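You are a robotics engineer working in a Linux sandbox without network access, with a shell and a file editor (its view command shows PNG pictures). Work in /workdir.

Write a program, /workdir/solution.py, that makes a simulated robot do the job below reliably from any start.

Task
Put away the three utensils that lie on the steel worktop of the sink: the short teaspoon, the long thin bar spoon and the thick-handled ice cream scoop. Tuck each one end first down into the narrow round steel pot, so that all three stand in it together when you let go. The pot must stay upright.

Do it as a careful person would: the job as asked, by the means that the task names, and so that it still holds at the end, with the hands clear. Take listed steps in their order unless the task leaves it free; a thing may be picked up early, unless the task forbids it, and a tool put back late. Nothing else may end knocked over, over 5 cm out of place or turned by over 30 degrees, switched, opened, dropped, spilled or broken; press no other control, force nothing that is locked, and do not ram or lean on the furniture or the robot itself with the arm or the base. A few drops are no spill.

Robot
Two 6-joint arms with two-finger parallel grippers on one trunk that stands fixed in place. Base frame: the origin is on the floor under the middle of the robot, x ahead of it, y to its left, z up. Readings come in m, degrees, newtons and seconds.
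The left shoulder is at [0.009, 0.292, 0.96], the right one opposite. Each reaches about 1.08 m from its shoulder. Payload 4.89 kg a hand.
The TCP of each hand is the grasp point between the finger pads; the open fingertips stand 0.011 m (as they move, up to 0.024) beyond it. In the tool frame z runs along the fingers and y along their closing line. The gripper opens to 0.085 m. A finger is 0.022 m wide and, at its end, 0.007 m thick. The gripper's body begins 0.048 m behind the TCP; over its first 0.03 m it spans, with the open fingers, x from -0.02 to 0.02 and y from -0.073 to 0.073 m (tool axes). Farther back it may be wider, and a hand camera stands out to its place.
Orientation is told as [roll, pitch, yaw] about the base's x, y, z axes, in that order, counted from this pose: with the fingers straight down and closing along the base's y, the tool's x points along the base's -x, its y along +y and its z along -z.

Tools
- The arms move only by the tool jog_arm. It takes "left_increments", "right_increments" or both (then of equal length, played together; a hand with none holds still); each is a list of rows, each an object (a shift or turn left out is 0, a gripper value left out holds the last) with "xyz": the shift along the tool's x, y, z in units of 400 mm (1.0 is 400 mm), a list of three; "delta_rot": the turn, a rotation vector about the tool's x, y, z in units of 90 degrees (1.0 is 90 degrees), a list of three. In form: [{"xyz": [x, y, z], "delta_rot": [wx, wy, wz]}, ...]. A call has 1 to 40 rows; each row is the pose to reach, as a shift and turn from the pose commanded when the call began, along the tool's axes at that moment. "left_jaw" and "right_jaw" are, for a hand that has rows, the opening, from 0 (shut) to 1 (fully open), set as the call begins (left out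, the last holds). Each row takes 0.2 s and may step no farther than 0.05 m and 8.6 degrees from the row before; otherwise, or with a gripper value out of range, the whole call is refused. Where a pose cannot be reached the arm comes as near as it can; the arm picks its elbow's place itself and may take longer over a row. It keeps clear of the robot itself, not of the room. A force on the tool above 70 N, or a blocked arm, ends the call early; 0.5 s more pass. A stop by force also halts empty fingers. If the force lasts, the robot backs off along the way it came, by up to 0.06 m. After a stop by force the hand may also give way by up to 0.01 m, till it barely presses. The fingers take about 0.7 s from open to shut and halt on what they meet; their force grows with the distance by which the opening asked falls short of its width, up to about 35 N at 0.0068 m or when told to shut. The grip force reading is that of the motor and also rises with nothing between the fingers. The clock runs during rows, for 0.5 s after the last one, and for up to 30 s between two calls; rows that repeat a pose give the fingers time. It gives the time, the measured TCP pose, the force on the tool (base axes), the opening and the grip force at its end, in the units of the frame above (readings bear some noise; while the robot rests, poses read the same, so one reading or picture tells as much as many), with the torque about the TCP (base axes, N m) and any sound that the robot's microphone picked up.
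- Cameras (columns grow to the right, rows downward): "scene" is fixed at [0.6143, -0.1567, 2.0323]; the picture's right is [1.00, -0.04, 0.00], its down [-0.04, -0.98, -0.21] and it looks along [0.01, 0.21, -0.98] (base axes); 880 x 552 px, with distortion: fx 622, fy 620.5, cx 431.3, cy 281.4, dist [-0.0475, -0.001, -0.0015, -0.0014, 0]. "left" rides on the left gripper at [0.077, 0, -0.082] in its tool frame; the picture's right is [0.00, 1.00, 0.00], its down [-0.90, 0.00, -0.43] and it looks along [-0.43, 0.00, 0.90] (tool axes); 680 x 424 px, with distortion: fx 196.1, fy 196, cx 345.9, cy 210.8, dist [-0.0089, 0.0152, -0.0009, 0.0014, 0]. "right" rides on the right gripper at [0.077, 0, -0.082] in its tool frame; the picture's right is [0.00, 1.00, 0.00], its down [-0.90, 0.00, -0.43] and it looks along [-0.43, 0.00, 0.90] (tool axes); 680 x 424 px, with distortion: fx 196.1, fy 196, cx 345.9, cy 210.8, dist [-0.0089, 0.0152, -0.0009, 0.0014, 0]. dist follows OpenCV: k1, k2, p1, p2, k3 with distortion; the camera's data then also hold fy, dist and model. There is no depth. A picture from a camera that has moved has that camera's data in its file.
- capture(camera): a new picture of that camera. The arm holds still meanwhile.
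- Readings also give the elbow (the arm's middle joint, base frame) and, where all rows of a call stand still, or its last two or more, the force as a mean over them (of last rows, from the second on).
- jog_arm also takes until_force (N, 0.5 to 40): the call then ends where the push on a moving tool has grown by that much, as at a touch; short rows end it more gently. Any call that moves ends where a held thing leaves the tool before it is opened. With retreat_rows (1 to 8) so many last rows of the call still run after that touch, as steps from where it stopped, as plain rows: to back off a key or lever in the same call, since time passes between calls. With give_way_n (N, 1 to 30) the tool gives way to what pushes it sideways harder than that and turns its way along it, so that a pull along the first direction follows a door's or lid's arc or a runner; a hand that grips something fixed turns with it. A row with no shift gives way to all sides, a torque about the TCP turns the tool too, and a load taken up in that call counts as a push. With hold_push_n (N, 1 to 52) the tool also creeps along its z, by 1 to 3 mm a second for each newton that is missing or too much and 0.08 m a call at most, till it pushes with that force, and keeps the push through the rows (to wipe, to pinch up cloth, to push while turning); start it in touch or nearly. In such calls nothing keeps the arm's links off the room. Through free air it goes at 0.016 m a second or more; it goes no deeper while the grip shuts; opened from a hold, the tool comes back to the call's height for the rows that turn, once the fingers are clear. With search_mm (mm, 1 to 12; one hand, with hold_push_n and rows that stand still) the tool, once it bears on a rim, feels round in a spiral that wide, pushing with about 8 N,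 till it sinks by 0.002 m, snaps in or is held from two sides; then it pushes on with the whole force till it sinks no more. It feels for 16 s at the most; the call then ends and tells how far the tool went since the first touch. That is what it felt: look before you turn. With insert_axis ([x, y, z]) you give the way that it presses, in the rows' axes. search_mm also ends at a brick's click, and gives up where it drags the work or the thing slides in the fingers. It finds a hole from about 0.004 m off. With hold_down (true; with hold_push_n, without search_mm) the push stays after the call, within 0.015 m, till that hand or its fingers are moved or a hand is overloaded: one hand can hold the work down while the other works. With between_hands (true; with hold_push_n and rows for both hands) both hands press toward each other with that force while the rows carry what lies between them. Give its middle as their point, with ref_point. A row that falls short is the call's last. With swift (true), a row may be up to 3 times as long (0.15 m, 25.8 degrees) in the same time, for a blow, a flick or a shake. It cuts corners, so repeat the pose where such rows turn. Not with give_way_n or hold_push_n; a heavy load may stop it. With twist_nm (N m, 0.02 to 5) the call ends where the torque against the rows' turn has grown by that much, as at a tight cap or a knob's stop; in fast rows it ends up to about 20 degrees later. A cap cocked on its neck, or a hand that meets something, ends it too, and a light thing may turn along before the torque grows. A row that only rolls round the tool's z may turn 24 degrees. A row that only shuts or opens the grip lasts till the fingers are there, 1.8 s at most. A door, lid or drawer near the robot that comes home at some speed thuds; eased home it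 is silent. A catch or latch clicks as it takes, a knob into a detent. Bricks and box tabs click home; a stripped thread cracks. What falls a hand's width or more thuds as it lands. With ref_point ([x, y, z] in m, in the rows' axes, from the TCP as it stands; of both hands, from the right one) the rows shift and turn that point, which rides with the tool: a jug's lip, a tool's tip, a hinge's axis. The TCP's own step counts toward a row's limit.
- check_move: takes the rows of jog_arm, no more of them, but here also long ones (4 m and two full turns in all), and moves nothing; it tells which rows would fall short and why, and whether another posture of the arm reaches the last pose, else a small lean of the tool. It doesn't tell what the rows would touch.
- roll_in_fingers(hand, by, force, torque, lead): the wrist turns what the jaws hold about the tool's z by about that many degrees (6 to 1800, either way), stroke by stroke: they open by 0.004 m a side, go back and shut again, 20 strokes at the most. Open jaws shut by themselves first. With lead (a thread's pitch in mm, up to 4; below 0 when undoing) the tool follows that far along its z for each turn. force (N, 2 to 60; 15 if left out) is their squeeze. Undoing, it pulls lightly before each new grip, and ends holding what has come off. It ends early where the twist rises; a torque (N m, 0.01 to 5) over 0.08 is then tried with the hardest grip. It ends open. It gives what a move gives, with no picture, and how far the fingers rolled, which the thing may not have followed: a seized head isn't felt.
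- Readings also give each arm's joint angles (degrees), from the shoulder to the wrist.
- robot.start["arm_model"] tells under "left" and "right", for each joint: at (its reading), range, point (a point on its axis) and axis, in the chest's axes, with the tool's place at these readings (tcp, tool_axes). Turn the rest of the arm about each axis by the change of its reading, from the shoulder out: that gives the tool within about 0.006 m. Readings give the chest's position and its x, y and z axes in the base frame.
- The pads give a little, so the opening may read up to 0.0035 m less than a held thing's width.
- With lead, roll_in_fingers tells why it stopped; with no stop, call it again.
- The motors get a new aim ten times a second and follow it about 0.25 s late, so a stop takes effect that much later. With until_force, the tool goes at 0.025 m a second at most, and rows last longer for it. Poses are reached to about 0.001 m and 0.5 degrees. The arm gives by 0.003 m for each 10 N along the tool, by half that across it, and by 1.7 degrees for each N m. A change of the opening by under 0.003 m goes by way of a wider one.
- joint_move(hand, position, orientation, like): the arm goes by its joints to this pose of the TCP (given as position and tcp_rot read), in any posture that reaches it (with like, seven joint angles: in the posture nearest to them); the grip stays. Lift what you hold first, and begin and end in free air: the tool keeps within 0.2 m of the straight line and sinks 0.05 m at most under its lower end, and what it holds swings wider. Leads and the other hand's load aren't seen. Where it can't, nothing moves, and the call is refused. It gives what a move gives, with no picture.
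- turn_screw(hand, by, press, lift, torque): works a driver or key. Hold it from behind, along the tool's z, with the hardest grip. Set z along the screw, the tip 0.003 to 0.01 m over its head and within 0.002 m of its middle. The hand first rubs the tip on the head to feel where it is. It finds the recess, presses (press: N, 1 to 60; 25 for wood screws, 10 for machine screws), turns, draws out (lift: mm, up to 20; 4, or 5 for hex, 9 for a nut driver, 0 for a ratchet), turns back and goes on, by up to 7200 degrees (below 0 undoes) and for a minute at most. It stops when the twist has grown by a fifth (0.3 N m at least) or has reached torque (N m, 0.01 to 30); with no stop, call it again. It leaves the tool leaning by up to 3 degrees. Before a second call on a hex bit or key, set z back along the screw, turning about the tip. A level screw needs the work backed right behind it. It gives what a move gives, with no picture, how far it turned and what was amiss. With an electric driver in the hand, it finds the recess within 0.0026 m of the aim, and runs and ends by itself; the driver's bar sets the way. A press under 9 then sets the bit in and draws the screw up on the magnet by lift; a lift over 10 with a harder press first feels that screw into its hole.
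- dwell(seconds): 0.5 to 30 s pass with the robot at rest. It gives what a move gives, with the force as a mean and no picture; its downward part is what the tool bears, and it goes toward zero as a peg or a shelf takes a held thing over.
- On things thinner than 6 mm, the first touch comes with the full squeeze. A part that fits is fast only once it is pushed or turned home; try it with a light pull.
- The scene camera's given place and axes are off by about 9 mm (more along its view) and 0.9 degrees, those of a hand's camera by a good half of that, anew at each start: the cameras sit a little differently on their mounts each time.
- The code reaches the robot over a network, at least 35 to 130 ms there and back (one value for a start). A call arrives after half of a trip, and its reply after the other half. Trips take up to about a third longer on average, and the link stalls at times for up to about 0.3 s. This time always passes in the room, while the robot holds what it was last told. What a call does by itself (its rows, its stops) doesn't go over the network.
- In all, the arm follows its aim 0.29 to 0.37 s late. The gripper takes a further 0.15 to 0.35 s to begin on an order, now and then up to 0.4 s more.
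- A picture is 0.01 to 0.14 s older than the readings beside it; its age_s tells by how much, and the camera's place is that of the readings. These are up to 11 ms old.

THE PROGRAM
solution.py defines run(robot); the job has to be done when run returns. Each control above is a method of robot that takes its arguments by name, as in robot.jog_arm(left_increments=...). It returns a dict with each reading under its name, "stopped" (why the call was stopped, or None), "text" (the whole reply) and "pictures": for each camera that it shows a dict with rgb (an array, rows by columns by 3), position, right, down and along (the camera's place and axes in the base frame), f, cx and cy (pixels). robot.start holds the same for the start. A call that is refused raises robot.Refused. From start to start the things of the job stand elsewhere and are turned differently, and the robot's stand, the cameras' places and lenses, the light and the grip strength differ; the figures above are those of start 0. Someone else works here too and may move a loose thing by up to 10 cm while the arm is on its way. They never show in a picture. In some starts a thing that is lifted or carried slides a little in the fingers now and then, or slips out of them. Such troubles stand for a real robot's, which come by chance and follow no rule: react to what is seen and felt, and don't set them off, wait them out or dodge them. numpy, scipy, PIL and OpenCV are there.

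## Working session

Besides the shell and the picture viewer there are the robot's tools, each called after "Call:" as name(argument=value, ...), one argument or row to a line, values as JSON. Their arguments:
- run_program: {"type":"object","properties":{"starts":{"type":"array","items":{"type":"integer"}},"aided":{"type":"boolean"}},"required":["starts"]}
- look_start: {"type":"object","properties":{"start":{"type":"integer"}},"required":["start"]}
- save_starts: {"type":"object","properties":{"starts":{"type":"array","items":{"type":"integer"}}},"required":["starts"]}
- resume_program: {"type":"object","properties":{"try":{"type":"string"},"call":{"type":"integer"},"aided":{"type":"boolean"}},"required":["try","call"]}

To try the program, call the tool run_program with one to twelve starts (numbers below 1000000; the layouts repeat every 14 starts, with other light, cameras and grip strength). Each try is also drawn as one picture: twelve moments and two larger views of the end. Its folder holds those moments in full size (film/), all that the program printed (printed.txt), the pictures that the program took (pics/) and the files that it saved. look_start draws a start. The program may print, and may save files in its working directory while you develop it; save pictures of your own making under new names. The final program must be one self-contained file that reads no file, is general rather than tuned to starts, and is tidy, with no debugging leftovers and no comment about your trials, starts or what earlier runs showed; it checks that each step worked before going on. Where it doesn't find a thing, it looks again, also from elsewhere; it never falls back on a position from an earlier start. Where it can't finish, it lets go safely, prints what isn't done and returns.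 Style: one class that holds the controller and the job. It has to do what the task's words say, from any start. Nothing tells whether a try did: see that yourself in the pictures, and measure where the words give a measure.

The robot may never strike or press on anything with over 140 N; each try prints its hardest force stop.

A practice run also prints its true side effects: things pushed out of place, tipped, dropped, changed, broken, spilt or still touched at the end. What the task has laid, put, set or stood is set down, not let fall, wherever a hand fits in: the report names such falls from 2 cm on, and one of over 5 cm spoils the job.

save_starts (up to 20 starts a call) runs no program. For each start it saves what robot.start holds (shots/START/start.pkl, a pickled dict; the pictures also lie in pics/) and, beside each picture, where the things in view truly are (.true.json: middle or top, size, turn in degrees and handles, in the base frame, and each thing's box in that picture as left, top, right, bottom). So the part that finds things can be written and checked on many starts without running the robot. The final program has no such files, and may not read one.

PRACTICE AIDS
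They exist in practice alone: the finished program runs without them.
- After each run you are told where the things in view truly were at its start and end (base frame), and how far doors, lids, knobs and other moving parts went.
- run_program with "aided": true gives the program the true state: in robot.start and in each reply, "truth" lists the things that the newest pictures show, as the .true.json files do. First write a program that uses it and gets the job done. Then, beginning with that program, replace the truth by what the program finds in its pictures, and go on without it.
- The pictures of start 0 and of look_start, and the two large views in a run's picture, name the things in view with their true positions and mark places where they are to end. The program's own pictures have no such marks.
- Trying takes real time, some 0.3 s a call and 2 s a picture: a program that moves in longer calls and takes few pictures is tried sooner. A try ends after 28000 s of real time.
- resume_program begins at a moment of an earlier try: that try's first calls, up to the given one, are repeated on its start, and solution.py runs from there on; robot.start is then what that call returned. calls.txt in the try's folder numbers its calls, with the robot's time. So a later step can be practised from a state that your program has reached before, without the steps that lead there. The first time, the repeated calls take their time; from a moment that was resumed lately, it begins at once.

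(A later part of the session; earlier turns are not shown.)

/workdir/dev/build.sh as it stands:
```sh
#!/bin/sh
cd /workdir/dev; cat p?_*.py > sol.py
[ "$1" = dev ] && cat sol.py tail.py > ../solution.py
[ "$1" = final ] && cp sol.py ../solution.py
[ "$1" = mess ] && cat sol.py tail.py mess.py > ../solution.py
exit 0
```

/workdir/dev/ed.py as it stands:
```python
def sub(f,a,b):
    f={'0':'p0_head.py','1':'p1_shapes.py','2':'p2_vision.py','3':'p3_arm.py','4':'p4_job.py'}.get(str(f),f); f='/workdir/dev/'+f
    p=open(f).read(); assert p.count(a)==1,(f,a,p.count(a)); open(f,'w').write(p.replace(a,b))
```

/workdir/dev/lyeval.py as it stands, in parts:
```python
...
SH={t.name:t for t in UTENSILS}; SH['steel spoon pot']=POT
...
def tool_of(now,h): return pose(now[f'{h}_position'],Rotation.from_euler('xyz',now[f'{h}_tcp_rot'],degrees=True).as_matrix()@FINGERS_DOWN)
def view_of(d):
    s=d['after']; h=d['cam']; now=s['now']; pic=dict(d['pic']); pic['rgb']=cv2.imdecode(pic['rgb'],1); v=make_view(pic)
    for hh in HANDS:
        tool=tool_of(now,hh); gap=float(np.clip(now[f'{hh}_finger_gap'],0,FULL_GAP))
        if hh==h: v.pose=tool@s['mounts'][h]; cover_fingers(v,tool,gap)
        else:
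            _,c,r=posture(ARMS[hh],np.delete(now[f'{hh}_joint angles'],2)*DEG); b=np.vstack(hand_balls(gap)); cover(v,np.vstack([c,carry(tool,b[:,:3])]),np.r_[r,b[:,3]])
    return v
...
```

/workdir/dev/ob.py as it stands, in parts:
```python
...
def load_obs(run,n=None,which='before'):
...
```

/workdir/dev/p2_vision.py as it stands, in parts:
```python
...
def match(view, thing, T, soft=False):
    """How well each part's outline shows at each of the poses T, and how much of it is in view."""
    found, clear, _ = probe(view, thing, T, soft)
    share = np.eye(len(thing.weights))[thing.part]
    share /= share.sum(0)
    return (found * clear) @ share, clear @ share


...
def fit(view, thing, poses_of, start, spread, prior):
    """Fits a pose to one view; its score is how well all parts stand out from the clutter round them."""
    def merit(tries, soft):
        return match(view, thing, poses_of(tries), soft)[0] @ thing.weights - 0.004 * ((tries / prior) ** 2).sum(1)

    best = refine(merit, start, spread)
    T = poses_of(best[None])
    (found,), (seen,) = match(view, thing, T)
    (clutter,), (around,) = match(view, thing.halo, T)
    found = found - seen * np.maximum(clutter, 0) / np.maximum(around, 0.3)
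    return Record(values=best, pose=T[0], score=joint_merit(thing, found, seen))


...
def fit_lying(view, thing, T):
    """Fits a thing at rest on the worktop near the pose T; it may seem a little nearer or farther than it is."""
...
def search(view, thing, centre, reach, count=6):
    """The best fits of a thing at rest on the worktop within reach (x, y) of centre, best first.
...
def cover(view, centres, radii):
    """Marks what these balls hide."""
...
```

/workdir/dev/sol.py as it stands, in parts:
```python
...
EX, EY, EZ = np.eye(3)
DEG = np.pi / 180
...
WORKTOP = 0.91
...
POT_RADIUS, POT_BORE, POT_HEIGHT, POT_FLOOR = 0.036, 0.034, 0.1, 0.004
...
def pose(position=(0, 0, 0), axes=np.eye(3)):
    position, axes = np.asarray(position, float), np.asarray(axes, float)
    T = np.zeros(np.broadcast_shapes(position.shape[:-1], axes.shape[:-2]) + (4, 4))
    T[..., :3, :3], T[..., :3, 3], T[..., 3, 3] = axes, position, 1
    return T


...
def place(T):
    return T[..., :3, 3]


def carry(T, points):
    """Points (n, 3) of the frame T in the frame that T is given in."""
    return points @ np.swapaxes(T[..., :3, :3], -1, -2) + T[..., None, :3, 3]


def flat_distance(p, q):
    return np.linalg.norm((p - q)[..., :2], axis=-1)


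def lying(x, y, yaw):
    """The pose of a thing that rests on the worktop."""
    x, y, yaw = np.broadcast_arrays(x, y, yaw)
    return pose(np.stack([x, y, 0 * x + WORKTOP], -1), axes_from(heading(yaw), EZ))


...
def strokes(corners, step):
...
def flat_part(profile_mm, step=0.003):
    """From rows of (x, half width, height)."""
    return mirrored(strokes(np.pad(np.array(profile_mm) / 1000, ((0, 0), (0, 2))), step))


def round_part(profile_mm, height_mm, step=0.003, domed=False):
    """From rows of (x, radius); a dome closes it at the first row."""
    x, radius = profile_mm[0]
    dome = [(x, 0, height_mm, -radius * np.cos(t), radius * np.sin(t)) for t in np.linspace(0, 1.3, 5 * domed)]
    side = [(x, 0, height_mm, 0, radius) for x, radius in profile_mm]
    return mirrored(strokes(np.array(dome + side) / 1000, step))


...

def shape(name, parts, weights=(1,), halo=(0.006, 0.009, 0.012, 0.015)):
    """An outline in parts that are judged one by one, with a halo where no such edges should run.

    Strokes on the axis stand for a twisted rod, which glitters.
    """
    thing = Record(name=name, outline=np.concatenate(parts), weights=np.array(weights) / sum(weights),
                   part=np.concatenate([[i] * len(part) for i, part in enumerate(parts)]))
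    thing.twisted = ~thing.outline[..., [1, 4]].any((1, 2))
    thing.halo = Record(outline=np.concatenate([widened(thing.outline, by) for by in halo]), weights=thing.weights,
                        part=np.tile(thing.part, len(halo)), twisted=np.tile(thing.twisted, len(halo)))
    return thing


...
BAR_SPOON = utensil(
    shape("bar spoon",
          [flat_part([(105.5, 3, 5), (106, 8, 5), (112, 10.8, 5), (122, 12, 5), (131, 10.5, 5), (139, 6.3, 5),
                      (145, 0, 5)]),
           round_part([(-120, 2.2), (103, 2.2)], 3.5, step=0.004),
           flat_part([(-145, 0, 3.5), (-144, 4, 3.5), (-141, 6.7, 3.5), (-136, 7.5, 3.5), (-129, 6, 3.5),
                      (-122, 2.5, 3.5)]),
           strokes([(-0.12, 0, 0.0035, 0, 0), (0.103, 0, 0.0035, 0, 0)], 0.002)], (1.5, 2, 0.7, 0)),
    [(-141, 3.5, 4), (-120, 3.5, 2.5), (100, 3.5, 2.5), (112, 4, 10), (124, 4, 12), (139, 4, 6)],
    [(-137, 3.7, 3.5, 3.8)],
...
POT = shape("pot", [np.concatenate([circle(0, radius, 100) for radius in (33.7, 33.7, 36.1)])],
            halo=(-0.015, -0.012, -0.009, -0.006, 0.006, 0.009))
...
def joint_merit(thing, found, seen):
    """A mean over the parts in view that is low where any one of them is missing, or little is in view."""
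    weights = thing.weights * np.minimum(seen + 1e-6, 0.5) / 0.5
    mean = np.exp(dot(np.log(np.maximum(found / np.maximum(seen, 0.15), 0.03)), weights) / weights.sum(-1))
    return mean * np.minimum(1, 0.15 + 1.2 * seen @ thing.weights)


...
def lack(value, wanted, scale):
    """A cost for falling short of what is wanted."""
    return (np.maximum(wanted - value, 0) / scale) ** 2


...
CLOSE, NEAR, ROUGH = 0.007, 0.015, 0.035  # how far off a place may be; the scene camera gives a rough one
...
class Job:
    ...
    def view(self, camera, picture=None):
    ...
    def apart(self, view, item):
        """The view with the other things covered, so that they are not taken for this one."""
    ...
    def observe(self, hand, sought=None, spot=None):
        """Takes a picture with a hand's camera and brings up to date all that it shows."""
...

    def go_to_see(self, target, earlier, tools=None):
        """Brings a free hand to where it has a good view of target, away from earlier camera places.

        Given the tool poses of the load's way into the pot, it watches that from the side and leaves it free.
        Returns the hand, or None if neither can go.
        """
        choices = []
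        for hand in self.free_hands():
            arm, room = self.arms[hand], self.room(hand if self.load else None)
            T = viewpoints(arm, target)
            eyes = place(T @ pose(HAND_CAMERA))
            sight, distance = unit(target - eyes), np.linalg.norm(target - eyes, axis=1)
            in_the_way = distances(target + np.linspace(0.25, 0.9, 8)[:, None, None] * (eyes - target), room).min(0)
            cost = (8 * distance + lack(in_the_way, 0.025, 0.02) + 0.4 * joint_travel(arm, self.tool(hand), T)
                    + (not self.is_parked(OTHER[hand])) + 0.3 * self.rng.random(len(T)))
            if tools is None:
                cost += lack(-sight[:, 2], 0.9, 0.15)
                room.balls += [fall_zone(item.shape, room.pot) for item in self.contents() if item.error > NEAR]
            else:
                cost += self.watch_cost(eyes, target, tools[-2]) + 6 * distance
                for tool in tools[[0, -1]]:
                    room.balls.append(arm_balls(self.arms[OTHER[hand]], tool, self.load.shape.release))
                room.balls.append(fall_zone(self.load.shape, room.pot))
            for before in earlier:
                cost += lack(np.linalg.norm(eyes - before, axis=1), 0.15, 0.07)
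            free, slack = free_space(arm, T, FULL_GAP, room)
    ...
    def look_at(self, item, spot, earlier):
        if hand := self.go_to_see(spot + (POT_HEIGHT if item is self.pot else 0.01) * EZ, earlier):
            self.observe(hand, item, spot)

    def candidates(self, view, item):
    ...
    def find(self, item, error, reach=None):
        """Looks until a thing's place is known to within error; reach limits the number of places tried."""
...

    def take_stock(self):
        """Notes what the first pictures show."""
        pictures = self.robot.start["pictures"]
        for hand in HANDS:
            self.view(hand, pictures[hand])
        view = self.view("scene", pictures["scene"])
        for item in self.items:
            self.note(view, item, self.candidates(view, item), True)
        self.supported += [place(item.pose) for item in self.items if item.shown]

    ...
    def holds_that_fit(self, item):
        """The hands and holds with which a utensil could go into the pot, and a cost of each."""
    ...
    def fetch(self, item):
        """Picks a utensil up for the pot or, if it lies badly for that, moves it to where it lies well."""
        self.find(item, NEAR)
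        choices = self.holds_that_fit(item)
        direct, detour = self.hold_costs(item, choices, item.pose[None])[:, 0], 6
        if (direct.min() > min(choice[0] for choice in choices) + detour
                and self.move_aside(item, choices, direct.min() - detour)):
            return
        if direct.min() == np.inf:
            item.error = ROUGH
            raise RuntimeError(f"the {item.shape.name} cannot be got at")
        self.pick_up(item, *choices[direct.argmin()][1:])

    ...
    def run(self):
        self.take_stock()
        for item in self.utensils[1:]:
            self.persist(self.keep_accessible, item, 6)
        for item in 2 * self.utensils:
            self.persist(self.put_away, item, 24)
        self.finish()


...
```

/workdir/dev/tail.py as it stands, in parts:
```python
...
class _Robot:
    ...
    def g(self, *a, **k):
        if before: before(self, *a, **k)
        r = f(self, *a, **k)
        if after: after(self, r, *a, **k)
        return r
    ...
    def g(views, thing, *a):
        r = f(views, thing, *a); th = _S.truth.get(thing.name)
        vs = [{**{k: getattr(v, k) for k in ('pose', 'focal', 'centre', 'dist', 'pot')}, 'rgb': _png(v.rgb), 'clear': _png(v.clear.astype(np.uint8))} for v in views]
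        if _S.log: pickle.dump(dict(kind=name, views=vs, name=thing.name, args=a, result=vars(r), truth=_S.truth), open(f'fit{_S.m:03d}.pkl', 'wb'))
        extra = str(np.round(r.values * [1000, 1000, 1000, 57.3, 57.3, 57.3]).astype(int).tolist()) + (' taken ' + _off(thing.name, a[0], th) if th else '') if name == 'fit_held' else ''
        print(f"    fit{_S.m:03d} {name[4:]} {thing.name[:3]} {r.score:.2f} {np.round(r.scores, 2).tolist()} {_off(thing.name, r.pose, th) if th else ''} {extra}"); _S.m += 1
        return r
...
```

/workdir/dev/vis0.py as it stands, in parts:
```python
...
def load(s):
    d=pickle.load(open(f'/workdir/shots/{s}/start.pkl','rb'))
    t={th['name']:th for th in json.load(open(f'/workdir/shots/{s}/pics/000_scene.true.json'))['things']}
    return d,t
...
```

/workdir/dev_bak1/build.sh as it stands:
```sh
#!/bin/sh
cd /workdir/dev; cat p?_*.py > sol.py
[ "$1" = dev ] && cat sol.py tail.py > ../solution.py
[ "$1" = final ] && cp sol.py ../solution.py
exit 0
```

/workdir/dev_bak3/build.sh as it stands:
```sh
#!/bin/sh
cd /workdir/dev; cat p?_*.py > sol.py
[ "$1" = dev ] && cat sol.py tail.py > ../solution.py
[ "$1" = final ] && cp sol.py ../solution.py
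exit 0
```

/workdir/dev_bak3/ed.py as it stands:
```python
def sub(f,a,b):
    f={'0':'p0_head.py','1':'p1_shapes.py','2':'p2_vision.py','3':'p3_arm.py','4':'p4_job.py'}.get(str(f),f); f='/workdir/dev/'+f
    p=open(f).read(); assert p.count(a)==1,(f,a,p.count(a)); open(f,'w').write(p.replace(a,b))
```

```bash
cd /workdir/dev; cat > t50.py <<'E'
from ob import *
job,d=load_obs('25.41',33,'after'); T=job.by['bar spoon'].pose
for n in (12,13,14,15,16,17,18,19,20,21,22,30,31,32,33,34):
    job,d=load_obs('25.41',n,'before'); it=job.by['bar spoon']; v=job.apart(job.view(d['cam']),it)
    f=fit_lying(v,BAR_SPOON,T)
    (found,),(seen,)=match(v,BAR_SPOON,f.pose[None]); (cl,),(ar,)=match(v,BAR_SPOON.halo,f.pose[None])
    print(n,round(f.score,2),'found/seen',found/np.maximum(seen,.01),'seen',seen,'clutter',cl/np.maximum(ar,.3),'spot',d['spot'], 'd',(place(f.pose)-place(T))*1000)
E
python t50.py
```

```text
12 0.31 found/seen [0.   0.57 0.   0.15] seen [0.   0.86 0.   0.85] clutter [ 0.    0.08 -0.   -0.2 ] spot [0.7  0.03 0.91] d [2.38 4.66 0.  ]
13 0.45 found/seen [0.58 0.49 0.26 0.25] seen [1.   1.   0.89 1.  ] clutter [ 0.06  0.12  0.07 -0.24] spot [0.7  0.03 0.91] d [0.86 1.9  0.  ]
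14 0.3 found/seen [0.   0.46 0.33 0.29] seen [0.   0.96 1.   0.95] clutter [-0.01  0.13  0.06 -0.23] spot [0.75 0.05 0.91] d [-2.22 -3.14  0.  ]
15 0.28 found/seen [0.   0.56 0.56 0.38] seen [0.   0.43 1.   0.43] clutter [ 0.    0.11  0.08 -0.18] spot [ 0.57 -0.05  0.91] d [-2.21 -4.02  0.  ]
16 0.24 found/seen [0.69 0.44 0.   0.19] seen [0.44 0.24 0.   0.24] clutter [ 0.07  0.07  0.   -0.2 ] spot [0.57 0.2  0.91] d [-4.01 -0.98  0.  ]
17 0.37 found/seen [0.6  0.39 0.38 0.37] seen [1. 1. 1. 1.] clutter [ 0.07  0.12 -0.01 -0.19] spot [0.74 0.08 0.91] d [ 1.39 -0.72  0.  ]
18 0.2 found/seen [0.   0.57 0.69 0.11] seen [0.   0.06 1.   0.06] clutter [ 0.    0.02  0.01 -0.04] spot [ 0.74 -0.16  0.91] d [-2.19 -5.52  0.  ]
19 0.46 found/seen [0.43 0.59 0.57 0.77] seen [1. 1. 1. 1.] clutter [ 0.1   0.12  0.07 -0.25] spot [0.74 0.32 0.91] d [ 0.37 -1.94  0.  ]
20 0.18 found/seen [ 0.    0.62  0.   -0.17] seen [0.   0.25 0.   0.24] clutter [-0.02 -0.06  0.    0.01] spot [0.96 0.08 0.91] d [ 5.55 -1.76  0.  ]
21 0.0 found/seen [0. 0. 0. 0.] seen [0. 0. 0. 0.] clutter [ 0. -0.  0.  0.] spot [ 0.96 -0.16  0.91] d [0. 0. 0.]
22 0.44 found/seen [0.59 0.47 0.   0.44] seen [1.   0.84 0.   0.83] clutter [ 0.04  0.1   0.01 -0.25] spot [0.96 0.32 0.91] d [ 0.3  -2.82  0.  ]
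30 0.34 found/seen [0.52 0.39 0.32 0.68] seen [0.18 1.   1.   1.  ] clutter [-0.04  0.12  0.06 -0.22] spot [0.7  0.03 0.91] d [-2.9  -4.27  0.  ]
31 0.66 found/seen [0.8  0.68 0.43 0.46] seen [1. 1. 1. 1.] clutter [ 0.05 -0.01  0.03 -0.07] spot [0.75 0.05 0.91] d [-1.49  0.44  0.  ]
32 0.53 found/seen [0.64 0.65 0.44 0.42] seen [1. 1. 1. 1.] clutter [ 0.05  0.12  0.07 -0.24] spot [0.75 0.05 0.91] d [-0.02  0.73  0.  ]
33 0.57 found/seen [0.6  0.62 0.8  0.4 ] seen [1.   1.   0.22 1.  ] clutter [ 0.05  0.09  0.08 -0.22] spot [0.75 0.05 0.91] d [-0.   -0.05  0.  ]
34 0.49 found/seen [0.66 0.48 0.   0.1 ] seen [1.   0.98 0.   0.98] clutter [ 0.05  0.07  0.   -0.22] spot [0.75 0.05 0.91] d [2.55 2.5  0.  ]
```

```bash
cd /workdir/dev; cat > t51.py <<'E'
# features of true and false bar spoon fits in the logged pictures
from lyeval import *
import os,re
TH=BAR_SPOON
def feats(v,g,T):
    P=pose(g.values[3]*(carry(g.pose,TH.outline[:,0,:3]).mean(0)-place(v.pose)))@g.pose
    (f,),(s,)=match(v,TH,P[None]); (c,),(a,)=match(v,TH.halo,P[None])
    return dict(score=g.score,found=f,seen=s,cl=c,ar=a,pose=g.pose,err=flat_distance(carry(g.pose,TH.ends),carry(T,TH.ends)).max() if T is not None else 9)
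def one(a):
    f,T=a; d=pickle.load(open(f,'rb')); v=view_of(d); s=d['after']
    for o,it in s['items'].items():
        th=SH.get(o,POT)
        if o==TH.name or it['pose'] is None or it['state']=='missing' or not(it['shown'] or it['error']<0.015): continue
        P=tool_of(s['now'],it['hand'])@it['pose'] if it['state']=='held' else s['items']['pot']['pose']@it['pose'] if it['state']=='standing' else it['pose']
        cover(v,carry(P,th.balls),th.radii)
    seen=match(v,TH,T[None])[1][0]@TH.weights; dist=np.linalg.norm(place(T)-place(v.pose))
    true=feats(v,fit_lying(v,TH,T),T) if seen>0.45 and dist<0.55 else None
    rng=np.random.default_rng(0); z=v.pose[:3,2]; spot=place(v.pose)+z*(WORKTOP-v.pose[2,3])/min(z[2],-0.5)
    return dict(f=f[14:-4],true=true,dist=dist,near=[feats(v,g,T) for g in search(v,TH,place(T),(0.14,0.14))] if true else [],
                far=[feats(v,g,T) for g in search(v,TH,spot,(0.2,0.2))])
if __name__=='__main__':
    jobs=[]
    for run in sorted(glob.glob('/workdir/runs/0[12]*')):
        T=None
        for f in sorted(glob.glob(run+'/obs*.pkl'))[::-1]:
            d=pickle.load(open(f,'rb')); it=d['after']['items'][TH.name]
            if it['state'] in('held','standing') or d['cam']=='scene': T=None; continue
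            t=d['truth'].get(TH.name)
            if t: T=lying(*t['centre'][:2],t['yaw']*DEG) if 0.9<t['centre'][2]<0.92 else None
            elif it['shown'] and it['error']<0.004 and T is None: T=it['pose']
            if T is not None and 'hand' not in d['after']['items']['pot'] : jobs.append((f,T))
    print(len(jobs)); jobs=[j for j in jobs if int(j[0][14:17])>=14]; print(len(jobs),flush=True)
    with mp.Pool(2) as p: R=p.map(one,jobs,8)
    pickle.dump(R,open('/tmp/bar.pkl','wb'))
E
export OMP_NUM_THREADS=1 OPENBLAS_NUM_THREADS=1; time timeout 570 python t51.py
```

```text
794
570
real	9m30.012s
user	0m0.907s
sys	0m0.716s
```

```bash
cd /workdir/dev; ls -la /tmp/bar.pkl t51.py; pgrep -af python
```

```text
-rw-r--r-- 1 agent agent 2208 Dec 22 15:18 t51.py
```

```bash
cd /workdir/dev; export OMP_NUM_THREADS=1 OPENBLAS_NUM_THREADS=1; cat > t52.py <<'E'
from t51 import *
import time
d=pickle.load(open('/workdir/runs/025_start41/obs033.pkl','rb')); T=d['after']['items']['bar spoon']['pose']
t=time.time(); r=one(('/workdir/runs/025_start41/obs013.pkl',T)); print(time.time()-t, r['true']['score'], [round(g['score'],2) for g in r['near']])
E
timeout 100 python t52.py; nproc; uptime
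```

```text
6.9218223094940186 0.45391649835413883 [np.float64(0.5), np.float64(0.48), np.float64(0.25), np.float64(0.23), np.float64(0.23), np.float64(0.11)]
1
 15:40:08 up  3:29,  0 users,  load average: 0.08, 0.15, 0.51
```

```bash
cd /workdir/dev; export OMP_NUM_THREADS=1 OPENBLAS_NUM_THREADS=1; sed -i 's/jobs=\[j for j in jobs if int(j\[0\]\[14:17\])>=14\]/jobs=[j for i,j in enumerate(jobs) if int(j[0][14:17])>=23 or (int(j[0][14:17])>=14 and i%3==0)]/' t51.py; nohup python t51.py > /tmp/t51.log 2>&1 &
sleep 570; cat /tmp/t51.log
```

```text
794
357
```

```bash
sleep 540; ls -la /tmp/bar.pkl; cat /tmp/t51.log; pgrep -af t51
```

```text
-rw-r--r-- 1 agent agent 1807481 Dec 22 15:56 /tmp/bar.pkl
794
357
```

```bash
cd /workdir/dev; cat > t53.py <<'E'
from sol import *
import pickle
np.set_printoptions(precision=2,suppress=True,linewidth=200)
R=pickle.load(open('/tmp/bar.pkl','rb')); TH=BAR_SPOON
def parts(g):
    return g['found']/np.maximum(g['seen'],0.15), g['cl']/np.maximum(g['ar'],0.3)
true=[(r['f'],r['true']) for r in R if r['true'] and r['true']['err']<0.012]
false=[(r['f'],g) for r in R for g in r['near']+r['far'] if g['err']>0.03]
print(len(true),len(false))
for name,S in (('true',true),('false>.3',[x for x in false if x[1]['score']>0.3])):
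    print(name,len(S))
    F=np.array([parts(g)[0] for f,g in S]); C=np.array([parts(g)[1] for f,g in S]); seen=np.array([g['seen'] for f,g in S])
    for k in range(4):
        m=seen[:,k]>0.4
        print('  part',k,'found',np.percentile(F[m,k],[2,10,25,50,75,90,98]),'clutter',np.percentile(C[m,k],[2,10,50,90,98]))
    print('  score',np.percentile([g['score'] for f,g in S],[2,10,25,50,75,90,98]))
print('high false')
best={}
for f,g in false:
    if g['score']>best.get(f,(0,))[0]: best[f]=(g['score'],g)
for f,(s,g) in sorted(best.items(),key=lambda x:-x[1][0])[:45]:
    r=[r for r in R if r['f']==f][0]
    print(f,round(s,2),parts(g)[0],g['seen'],parts(g)[1],'err',round(g['err'],3),'true',r['true'] and round(r['true']['score'],2))
E
python t53.py
```

```text
197 2809
true 197
  part 0 found [0.37 0.5  0.62 0.72 0.8  0.88 0.94] clutter [-0.06 -0.02  0.05  0.1   0.16]
  part 1 found [0.31 0.49 0.61 0.76 0.88 0.96 1.04] clutter [-0.09 -0.03  0.04  0.15  0.21]
  part 2 found [0.02 0.27 0.43 0.7  0.91 1.01 1.05] clutter [-0.07 -0.04  0.03  0.11  0.16]
  part 3 found [-0.14  0.19  0.27  0.43  0.62  0.72  0.81] clutter [-0.27 -0.25 -0.17 -0.07  0.04]
  score [0.23 0.38 0.5  0.63 0.75 0.83 0.88]
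false>.3 1038
  part 0 found [0.17 0.24 0.29 0.37 0.47 0.58 0.72] clutter [-0.11 -0.05  0.01  0.11  0.19]
  part 1 found [0.3  0.37 0.43 0.51 0.62 0.75 0.91] clutter [-0.06 -0.01  0.07  0.21  0.28]
  part 2 found [0.14 0.22 0.27 0.35 0.46 0.58 0.71] clutter [-0.08 -0.03  0.02  0.16  0.23]
  part 3 found [-0.17 -0.06  0.02  0.11  0.22  0.34  0.74] clutter [-0.26 -0.22 -0.11  0.04  0.17]
  score [0.3  0.31 0.33 0.36 0.39 0.44 0.52]
high false
025_start41/obs006 0.68 [ 0.69  0.73  0.   -0.1 ] [1.   0.67 0.   0.67] [-0.06 -0.07  0.   -0.21] err 0.056 true 0.03
025_start41/obs005 0.67 [0.56 0.9  0.   0.36] [1.   0.74 0.   0.74] [ 0.11 -0.07  0.   -0.15] err 0.059 true 0.06
025_start41/obs000 0.62 [0.58 0.98 0.   0.57] [1.   0.46 0.   0.45] [ 0.02  0.05  0.   -0.29] err 0.061 true 0.03
025_start41/obs011 0.58 [0.67 0.67 0.   0.36] [1.   0.89 0.   0.88] [ 0.08  0.09  0.   -0.21] err 0.061 true 0.07
020_start9/obs015 0.58 [0.44 0.91 0.4  0.48] [1. 1. 1. 1.] [-0.    0.07  0.05 -0.27] err 0.579 true None
024_start35/obs009 0.54 [0.5  0.72 0.32 0.27] [0.5 1.  1.  1. ] [-0.03  0.04 -0.02 -0.1 ] err 0.393 true 0.78
024_start34/obs000 0.54 [0.24 1.   0.   0.74] [1.   0.71 0.   0.71] [-0.   -0.03  0.   -0.15] err 0.282 true 0.76
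024_start43/obs007 0.53 [0.48 0.91 0.   0.52] [0.82 0.99 0.   0.98] [ 0.08  0.26  0.35 -0.1 ] err 0.456 true None
025_start39/obs009 0.53 [0.27 0.91 0.   0.4 ] [1.  0.9 0.  0.9] [ 0.02 -0.02  0.   -0.19] err 0.284 true 0.61
025_start45/obs003 0.52 [0.54 0.63 0.   0.37] [1.   0.83 0.   0.83] [ 0.14 -0.04 -0.05 -0.18] err 0.373 true 0.73
025_start42/obs005 0.52 [ 0.51  0.92  0.   -0.12] [1.   0.56 0.   0.56] [-0.02  0.3   0.    0.07] err 0.335 true 0.34
021_start2/obs001 0.51 [0.69 0.77 0.   0.3 ] [0.82 0.35 0.   0.35] [-0.06 -0.01  0.   -0.15] err 0.572 true None
024_start43/obs009 0.51 [0.43 0.83 0.   0.33] [0.56 0.81 0.   0.81] [ 0.    0.08  0.   -0.18] err 0.066 true 0.6
024_start35/obs010 0.51 [0.83 0.81 0.   0.06] [0.55 0.92 0.   0.91] [ 0.23  0.28 -0.01  0.15] err 0.631 true 0.78
019_start21/obs006 0.5 [0.52 0.55 0.   0.12] [1.   0.98 0.   0.98] [-0.    0.06 -0.   -0.14] err 0.33 true 0.59
019_start21/obs012 0.5 [0.48 0.69 0.32 0.29] [1. 1. 1. 1.] [ 0.06  0.03 -0.02 -0.1 ] err 0.335 true 0.83
023_start31/obs003 0.5 [0.22 0.93 0.   0.16] [1.   0.78 0.   0.77] [-0.01 -0.04  0.   -0.12] err 0.298 true 0.63
018_start10/obs014 0.49 [0.37 0.78 0.26 0.36] [1. 1. 1. 1.] [-0.04  0.03  0.02 -0.02] err 0.072 true 0.83
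023_start29/obs007 0.48 [0.41 0.81 0.   0.58] [1.   0.51 0.   0.51] [-0.01  0.12  0.    0.13] err 0.321 true None
025_start39/obs012 0.48 [0.53 0.51 0.   0.1 ] [1.   0.91 0.   0.91] [-0.01  0.07  0.   -0.17] err 0.035 true 0.84
023_start28/obs004 0.47 [ 0.45  0.91  0.   -0.07] [1.   0.49 0.   0.49] [-0.01  0.26  0.    0.11] err 0.349 true None
024_start34/obs007 0.47 [0.43 0.77 0.23 0.18] [0.63 0.55 1.   0.55] [ 0.    0.02 -0.02 -0.22] err 0.366 true 0.73
024_start35/obs001 0.47 [0.44 0.62 0.   0.04] [1.   0.65 0.   0.65] [-0.03  0.09  0.   -0.14] err 0.334 true 0.88
018_start13/obs006 0.47 [0.89 0.59 0.   0.37] [0.36 0.67 0.   0.71] [-0.09 -0.06  0.   -0.07] err 0.163 true 0.66
024_start43/obs008 0.47 [0.37 1.01 0.52 0.64] [0.92 1.   0.87 1.  ] [ 0.06  0.24  0.23 -0.1 ] err 0.456 true None
024_start34/obs006 0.47 [0.38 0.78 0.22 0.17] [0.69 0.56 1.   0.56] [ 0.    0.02 -0.01 -0.21] err 0.367 true 0.64
025_start44/obs001 0.47 [0.73 0.43 0.23 0.14] [0.47 1.   1.   1.  ] [-0.05 -0.02 -0.02 -0.17] err 0.528 true None
024_start34/obs005 0.47 [0.68 0.72 0.51 0.8 ] [0.36 0.61 1.   0.61] [ 0.05  0.11  0.19 -0.05] err 0.283 true 0.72
021_start2/obs025 0.47 [0.41 0.52 0.   0.18] [1.   0.94 0.   0.94] [-0.01  0.01  0.   -0.12] err 0.205 true 0.6
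025_start44/obs009 0.46 [0.29 0.82 0.35 0.4 ] [1. 1. 1. 1.] [-0.03 -0.03  0.1  -0.1 ] err 0.304 true 0.66
015_start0/obs003 0.46 [ 0.37  0.6   0.   -0.17] [1.   0.72 0.   0.72] [ 0.04 -0.01  0.   -0.06] err 0.516 true None
020_start9/obs012 0.46 [0.36 0.67 0.   0.07] [1.   0.58 0.   0.58] [-0.06  0.01  0.   -0.21] err 0.032 true 0.87
024_start32/obs001 0.46 [ 0.7   0.44  0.   -0.12] [0.5  0.89 0.   0.9 ] [ 0.02 -0.01 -0.   -0.17] err 0.657 true None
024_start34/obs001 0.46 [0.32 0.52 0.8  0.15] [0.78 1.   0.44 1.  ] [ 0.01 -0.08  0.   -0.03] err 0.293 true 0.67
015_start5/obs003 0.46 [0.37 0.52 0.62 0.22] [1.   0.75 0.49 0.75] [ 0.    0.    0.09 -0.22] err 0.553 true 0.65
024_start32/obs009 0.46 [0.38 0.58 0.   0.24] [1.   0.66 0.   0.65] [-0.02  0.01  0.   -0.13] err 0.387 true 0.73
023_start30/obs009 0.46 [0.44 0.55 0.   0.03] [1.   0.9  0.   0.91] [-0.01  0.08  0.   -0.11] err 0.328 true 0.75
024_start34/obs008 0.46 [0.34 0.83 0.36 0.77] [0.7  0.99 1.   1.  ] [ 0.01  0.04  0.17 -0.07] err 0.281 true 0.86
022_start2/obs008 0.45 [ 0.75  0.53  0.62 -0.03] [1.   0.73 1.   0.73] [ 0.01  0.25  0.02 -0.12] err 0.567 true None
019_start22/obs008 0.45 [0.38 0.61 0.34 0.27] [1. 1. 1. 1.] [-0.02  0.05 -0.04 -0.04] err 0.241 true 0.81
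025_start41/obs018 0.45 [0.46 0.52 0.34 0.16] [0.63 0.73 0.72 0.74] [-0.03 -0.03  0.02 -0.24] err 0.538 true None
024_start43/obs001 0.45 [0.84 0.49 0.19 0.05] [0.44 0.99 1.   1.  ] [ 0.07  0.06 -0.07 -0.04] err 0.578 true 0.43
023_start29/obs000 0.45 [0.54 0.68 0.27 0.21] [1. 1. 1. 1.] [-0.03  0.17  0.06 -0.12] err 0.456 true None
025_start40/obs005 0.45 [0.23 0.77 0.   0.25] [1.  0.7 0.  0.7] [ 0.   -0.02  0.   -0.12] err 0.284 true 0.53
015_start12/obs000 0.45 [0.33 0.65 0.   0.17] [1.   0.71 0.   0.71] [ 0.    0.06  0.   -0.22] err 0.099 true 0.52
```

```bash
cd /workdir/dev; cat > t54.py <<'E'
from sol import *
import pickle
np.set_printoptions(precision=2,suppress=True,linewidth=200)
R=pickle.load(open('/tmp/bar.pkl','rb')); TH=BAR_SPOON
R=[r for r in R if not (r['true'] and r['true']['score']<0.15)]
def rule(w,neg=0,gl=1.0,floor=0.03):
    th=Record(weights=np.array(w)/sum(w))
    def f(g):
        c=g['cl']/np.maximum(g['ar'],0.3); c=np.r_[np.maximum(c[:3],0),c[3] if neg else max(c[3],0)]
        found=(g['found']-g['seen']*c)*[1,1,1,gl]
        return joint_merit(th,found,g['seen'])
    return f
def merged(a,b,w=(1.5,2,0.7)):
    th=Record(weights=np.array(w)/sum(w))
    def f(g):
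        c=g['cl']/np.maximum(g['ar'],0.3); c=np.r_[np.maximum(c[:3],0),c[3]]
        found=(g['found']-g['seen']*c); found[1]=a*found[1]+b*found[3]
        return joint_merit(th,found[:3],g['seen'][:3])
    return f
def ev(name,f):
    T=np.array([f(r['true']) for r in R if r['true'] and r['true']['err']<0.012])
    F=np.array([max([f(g) for g in r['near']+r['far'] if g['err']>0.03],default=0) for r in R])
    win=np.mean([f(r['true'])>max([f(g) for g in r['near']+r['far'] if g['err']>0.03],default=0) for r in R if r['true'] and r['true']['err']<0.012])
    th=np.percentile(F,[75,90,97])
    print(f'{name:28s} true',np.percentile(T,[5,10,25,50]),'false',th,'TPR',np.array([(T>t).mean() for t in th]),'win %.3f'%win, 's41',np.array([f(r['true']) for r in R if r['true'] and r['f'].startswith('025_start41') and r['true']['err']<0.012]))
ev('now',rule((1.5,2,.7,0)))
for w in ((1.5,1.5,.7,.5),(1.5,1,.7,1),(1.5,1,.5,1.5),(1.5,.5,.7,1.5),(1.5,1,.3,1)):
    ev(f'{w}',rule(w)); ev(f'{w} neg',rule(w,1))
for a,b in ((.7,.4),(.5,.6),(.3,.8),(.6,.6)):
    ev(f'merged {a} {b}',merged(a,b)); ev(f'merged {a} {b} w',merged(a,b,(1.5,2.5,0.5)))
E
python t54.py
```

```text
now                          true [0.34 0.39 0.5  0.63] false [0.4  0.45 0.5 ] TPR [0.88 0.85 0.76] win 0.912 s41 [0.49 0.57 0.53 0.66 0.34 0.51 0.38 0.44 0.46 0.37 0.29 0.5 ]
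(1.5, 1.5, 0.7, 0.5)         true [0.34 0.38 0.47 0.57] false [0.35 0.4  0.46] TPR [0.93 0.86 0.79] win 0.954 s41 [0.4  0.55 0.52 0.63 0.39 0.33 0.39 0.45 0.48 0.38 0.18 0.47]
(1.5, 1.5, 0.7, 0.5) neg     true [0.36 0.4  0.5  0.6 ] false [0.37 0.42 0.47] TPR [0.94 0.87 0.8 ] win 0.954 s41 [0.47 0.58 0.55 0.64 0.41 0.38 0.42 0.48 0.5  0.4  0.24 0.51]
(1.5, 1, 0.7, 1)             true [0.28 0.36 0.44 0.53] false [0.32 0.37 0.42] TPR [0.93 0.87 0.79] win 0.954 s41 [0.32 0.53 0.5  0.61 0.45 0.22 0.41 0.47 0.51 0.39 0.11 0.44]
(1.5, 1, 0.7, 1) neg         true [0.34 0.4  0.49 0.59] false [0.35 0.41 0.46] TPR [0.94 0.89 0.82] win 0.969 s41 [0.45 0.59 0.56 0.63 0.49 0.29 0.46 0.53 0.55 0.43 0.19 0.52]
(1.5, 1, 0.5, 1.5)           true [0.28 0.34 0.43 0.51] false [0.31 0.38 0.43] TPR [0.92 0.85 0.73] win 0.938 s41 [0.27 0.5  0.5  0.6  0.48 0.17 0.41 0.46 0.53 0.38 0.09 0.4 ]
(1.5, 1, 0.5, 1.5) neg       true [0.34 0.42 0.49 0.58] false [0.36 0.43 0.48] TPR [0.93 0.89 0.77] win 0.959 s41 [0.43 0.59 0.58 0.63 0.54 0.24 0.48 0.55 0.58 0.44 0.19 0.51]
(1.5, 0.5, 0.7, 1.5)         true [0.24 0.31 0.41 0.5 ] false [0.3  0.35 0.41] TPR [0.9  0.87 0.76] win 0.943 s41 [0.26 0.51 0.49 0.58 0.51 0.15 0.42 0.48 0.54 0.4  0.07 0.41]
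(1.5, 0.5, 0.7, 1.5) neg     true [0.33 0.39 0.49 0.58] false [0.34 0.41 0.45] TPR [0.93 0.87 0.84] win 0.954 s41 [0.43 0.6  0.58 0.61 0.58 0.22 0.5  0.58 0.6  0.47 0.16 0.53]
(1.5, 1, 0.3, 1)             true [0.29 0.36 0.44 0.53] false [0.33 0.39 0.44] TPR [0.91 0.85 0.74] win 0.938 s41 [0.32 0.51 0.52 0.63 0.44 0.24 0.44 0.47 0.5  0.39 0.1  0.42]
(1.5, 1, 0.3, 1) neg         true [0.34 0.42 0.49 0.59] false [0.36 0.43 0.48] TPR [0.93 0.9  0.79] win 0.948 s41 [0.45 0.58 0.59 0.65 0.49 0.31 0.49 0.53 0.53 0.44 0.19 0.51]
merged 0.7 0.4               true [0.38 0.45 0.53 0.63] false [0.38 0.44 0.49] TPR [0.95 0.9  0.84] win 0.964 s41 [0.49 0.61 0.58 0.67 0.52 0.43 0.47 0.54 0.56 0.44 0.25 0.54]
merged 0.7 0.4 w             true [0.4  0.46 0.54 0.64] false [0.4  0.46 0.54] TPR [0.95 0.9  0.77] win 0.959 s41 [0.48 0.61 0.6  0.69 0.53 0.43 0.48 0.54 0.58 0.44 0.28 0.53]
merged 0.5 0.6               true [0.38 0.44 0.53 0.62] false [0.37 0.43 0.48] TPR [0.95 0.91 0.85] win 0.969 s41 [0.47 0.62 0.59 0.65 0.59 0.37 0.5  0.58 0.6  0.47 0.22 0.55]
merged 0.5 0.6 w             true [0.37 0.47 0.53 0.63] false [0.39 0.46 0.52] TPR [0.94 0.91 0.78] win 0.969 s41 [0.46 0.62 0.61 0.67 0.61 0.37 0.51 0.58 0.62 0.47 0.24 0.54]
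merged 0.3 0.8               true [0.35 0.42 0.52 0.62] false [0.36 0.43 0.48] TPR [0.94 0.89 0.85] win 0.969 s41 [0.46 0.63 0.61 0.64 0.65 0.3  0.53 0.61 0.63 0.49 0.19 0.56]
merged 0.3 0.8 w             true [0.37 0.44 0.52 0.63] false [0.38 0.44 0.52] TPR [0.94 0.9  0.76] win 0.969 s41 [0.45 0.63 0.63 0.65 0.69 0.29 0.55 0.62 0.66 0.5  0.2  0.55]
merged 0.6 0.6               true [0.4  0.46 0.57 0.65] false [0.39 0.46 0.51] TPR [0.96 0.91 0.86] win 0.969 s41 [0.5  0.65 0.62 0.68 0.6  0.41 0.52 0.6  0.62 0.48 0.25 0.57]
merged 0.6 0.6 w             true [0.4  0.49 0.57 0.67] false [0.41 0.49 0.55] TPR [0.94 0.91 0.77] win 0.964 s41 [0.49 0.65 0.64 0.71 0.63 0.41 0.53 0.61 0.64 0.49 0.27 0.56]
```

```bash
cd /workdir/dev; sed -i '/^ev(.now/,$d' t54.py; cat >> t54.py <<'E'
def simple(lo,w=(1.5,2,0.7)):
    th=Record(weights=np.array(w)/sum(w))
    def f(g):
        m=lambda x: np.array([x[0],(x[1]+x[3])/2,x[2]])
        found,seen,cl,ar=(m(g[k]) for k in('found','seen','cl','ar'))
        return joint_merit(th,found-seen*np.maximum(cl/np.maximum(ar,0.3),lo),seen)
    return f
ev('now',rule((1.5,2,.7,0)))
ev('merged',merged(.6,.6))
for lo in (0,-0.05,-0.1,-1): ev(f'simple {lo}',simple(lo))
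E
python t54.py
```

```text
now                          true [0.34 0.39 0.5  0.63] false [0.4  0.45 0.5 ] TPR [0.88 0.85 0.76] win 0.912 s41 [0.49 0.57 0.53 0.66 0.34 0.51 0.38 0.44 0.46 0.37 0.29 0.5 ]
merged                       true [0.4  0.46 0.57 0.65] false [0.39 0.46 0.51] TPR [0.96 0.91 0.86] win 0.969 s41 [0.5  0.65 0.62 0.68 0.6  0.41 0.52 0.6  0.62 0.48 0.25 0.57]
simple 0                     true [0.34 0.39 0.48 0.56] false [0.35 0.39 0.44] TPR [0.93 0.91 0.85] win 0.969 s41 [0.4  0.56 0.54 0.61 0.51 0.3  0.46 0.5  0.54 0.42 0.2  0.49]
simple -0.05                 true [0.35 0.42 0.5  0.58] false [0.36 0.42 0.46] TPR [0.94 0.89 0.85] win 0.959 s41 [0.44 0.59 0.56 0.63 0.54 0.34 0.47 0.53 0.56 0.44 0.21 0.52]
simple -0.1                  true [0.37 0.42 0.51 0.59] false [0.36 0.42 0.49] TPR [0.95 0.9  0.8 ] win 0.959 s41 [0.46 0.59 0.56 0.63 0.54 0.37 0.47 0.55 0.56 0.44 0.21 0.52]
simple -1                    true [0.37 0.43 0.51 0.59] false [0.36 0.42 0.49] TPR [0.95 0.9  0.79] win 0.959 s41 [0.46 0.59 0.56 0.63 0.54 0.37 0.47 0.55 0.56 0.44 0.21 0.52]
```

```bash
cd /workdir/dev; mkdir -p /workdir/dev_bak5; cp p?_*.py /workdir/dev_bak5/; cat > _e.py <<'E'
from ed import sub
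sub(1,'''def shape(name, parts, weights=(1,), halo=(0.006, 0.009, 0.012, 0.015)):
    """An outline in parts that are judged one by one, with a halo where no such edges should run.

    Strokes on the axis stand for a twisted rod, which glitters.
    """
    thing = Record(name=name, outline=np.concatenate(parts), weights=np.array(weights) / sum(weights),
                   part=np.concatenate([[i] * len(part) for i, part in enumerate(parts)]))
''','''def shape(name, parts, weights=(1,), halo=(0.006, 0.009, 0.012, 0.015), clarity=1):
    """An outline in parts that are judged one by one, with a halo where no such edges should run.

    Strokes on the axis stand for a twisted rod, which glitters. Its score is taken relative to clarity.
    """
    thing = Record(name=name, outline=np.concatenate(parts), weights=np.array(weights) / sum(weights),
                   part=np.concatenate([[i] * len(part) for i, part in enumerate(parts)]), clarity=clarity)
''')
sub(1,'''           round_part([(-120, 2.2), (103, 2.2)], 3.5, step=0.004),
           flat_part([(-145, 0, 3.5), (-144, 4, 3.5), (-141, 6.7, 3.5), (-136, 7.5, 3.5), (-129, 6, 3.5),
                      (-122, 2.5, 3.5)]),
           strokes([(-0.12, 0, 0.0035, 0, 0), (0.103, 0, 0.0035, 0, 0)], 0.002)], (1.5, 2, 0.7, 0)),
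''','''           np.concatenate([round_part([(-120, 2.2), (103, 2.2)], 3.5, step=0.004),
                           strokes([(-0.12, 0, 0.0035, 0, 0), (0.103, 0, 0.0035, 0, 0)], 0.002)]),
           flat_part([(-145, 0, 3.5), (-144, 4, 3.5), (-141, 6.7, 3.5), (-136, 7.5, 3.5), (-129, 6, 3.5),
                      (-122, 2.5, 3.5)])], (1.5, 2, 0.7), clarity=0.88),
''')
sub(2,'''score=joint_merit(thing, found, seen))''','''score=joint_merit(thing, found, seen) / thing.clarity)''')
sub(4,'''    def go_to_see(self, target, earlier, tools=None):
        """Brings a free hand to where it has a good view of target, away from earlier camera places.
''','''    def go_to_see(self, target, earlier, tools=None, length=0):
        """Brings a free hand to where it has a good view of a thing of this length, away from earlier camera places.
''')
sub(4,'''                cost += lack(-sight[:, 2], 0.9, 0.15)
''','''                cost += lack(-sight[:, 2], 0.9, 0.15) + lack(distance, 1.1 * length, 0.04)
''')
sub(4,'''        if hand := self.go_to_see(spot + (POT_HEIGHT if item is self.pot else 0.01) * EZ, earlier):
            self.observe(hand, item, spot)
''','''        target = spot + (POT_HEIGHT if item is self.pot else 0.01) * EZ
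        if hand := self.go_to_see(target, earlier, length=np.ptp(item.shape.ends[:, 0])):
            self.observe(hand, item, spot)
''')
sub(4,'''    def take_stock(self):''','''    def find_with_neighbours(self, item):
        """Gets to know closely where a utensil lies, and those that lie next to it."""
        self.find(item, NEAR)
        balls = carry(item.pose, item.shape.balls)
        for other in self.utensils:
            if other.state == "lying" and cdist(carry(other.pose, other.shape.balls), balls).min() < 0.07:
                with suppress(LookupError):
                    self.find(other, NEAR)

    def take_stock(self):''')
sub(4,'''        self.find(item, NEAR)
        choices = self.holds_that_fit(item)''','''        self.find_with_neighbours(item)
        choices = self.holds_that_fit(item)''')
sub(4,'''        self.find(item, NEAR)
        return not self.move_aside''','''        self.find_with_neighbours(item)
        return not self.move_aside''')
sub(4,'''2 * self.utensils:''','''3 * self.utensils:''')
E
python _e.py && ./build.sh dev; awk 'length>120' p?_*.py; cp /tmp/bar.pkl /tmp/bar_old.pkl; export OMP_NUM_THREADS=1 OPENBLAS_NUM_THREADS=1; nohup python t51.py > /tmp/t51.log 2>&1 &
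sleep 575
```

```text
(no output)
```

```bash
while pgrep -f t51.py >/dev/null; do sleep 10; done; cd /workdir/dev; cat > t55.py <<'E'
from sol import *
import pickle
np.set_printoptions(precision=2,suppress=True,linewidth=200)
for f in ('/tmp/bar_old.pkl','/tmp/bar.pkl'):
    R=pickle.load(open(f,'rb')); R=[r for r in R if not (r['true'] and r['true']['score']<0.15)]
    G=[r for r in R if r['true'] and r['true']['err']<0.012]
    T=np.array([r['true']['score'] for r in G]); S=np.array([max([g['score'] for g in r['near'] if g['err']<0.012],default=0) for r in G])
    bad=lambda r:max([g['score'] for g in r['near']+r['far'] if g['err']>0.03],default=0)
    F=np.array([bad(r) for r in R]); bowl=np.array([r['true']['seen'][0]>0.8 for r in G]); D=np.array([r['dist'] for r in G])
    print(f,len(G),'true',np.percentile(T,[5,10,25,50]),'searched (bowl in view)',np.percentile(S[bowl],[5,10,25,50]),'false',np.percentile(F,[50,75,90,97,100]))
    print('   TPR .36/.45/.6',[(T>t).mean().round(2) for t in(.36,.45,.6)],'search>.45',(S[bowl]>.45).mean().round(2),'FPR',[(F>t).mean().round(3) for t in(.36,.45,.6)],'win',np.mean([s>bad(r) for s,r,b in zip(S,G,bowl) if b]).round(3),'err',np.percentile([r['true']['err']*1000 for r in G],[50,90]))
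    print('   by dist',[(lo,np.percentile(T[(D>lo)&(D<lo+.1)&bowl],[10,50])) for lo in (0.1,.2,.3,.4)])
E
python t55.py
```

```text
/tmp/bar_old.pkl 194 true [0.34 0.39 0.5  0.63] searched (bowl in view) [0.34 0.4  0.5  0.63] false [0.35 0.4  0.45 0.5  0.58]
   TPR .36/.45/.6 [np.float64(0.93), np.float64(0.85), np.float64(0.59)] search>.45 0.83 FPR [np.float64(0.467), np.float64(0.112), np.float64(0.0)] win 0.92 err [4.08 7.72]
   by dist [(0.1, array([0.54, 0.65])), (0.2, array([0.39, 0.74])), (0.3, array([0.43, 0.53])), (0.4, array([0.36, 0.57]))]
/tmp/bar.pkl 196 true [0.49 0.52 0.58 0.67] searched (bowl in view) [0.52 0.53 0.61 0.68] false [0.34 0.41 0.47 0.54 0.6 ]
   TPR .36/.45/.6 [np.float64(0.98), np.float64(0.95), np.float64(0.71)] search>.45 0.96 FPR [np.float64(0.441), np.float64(0.132), np.float64(0.003)] win 0.974 err [3.73 7.57]
   by dist [(0.1, array([0.57, 0.7 ])), (0.2, array([0.52, 0.75])), (0.3, array([0.55, 0.63])), (0.4, array([0.46, 0.66]))]
```

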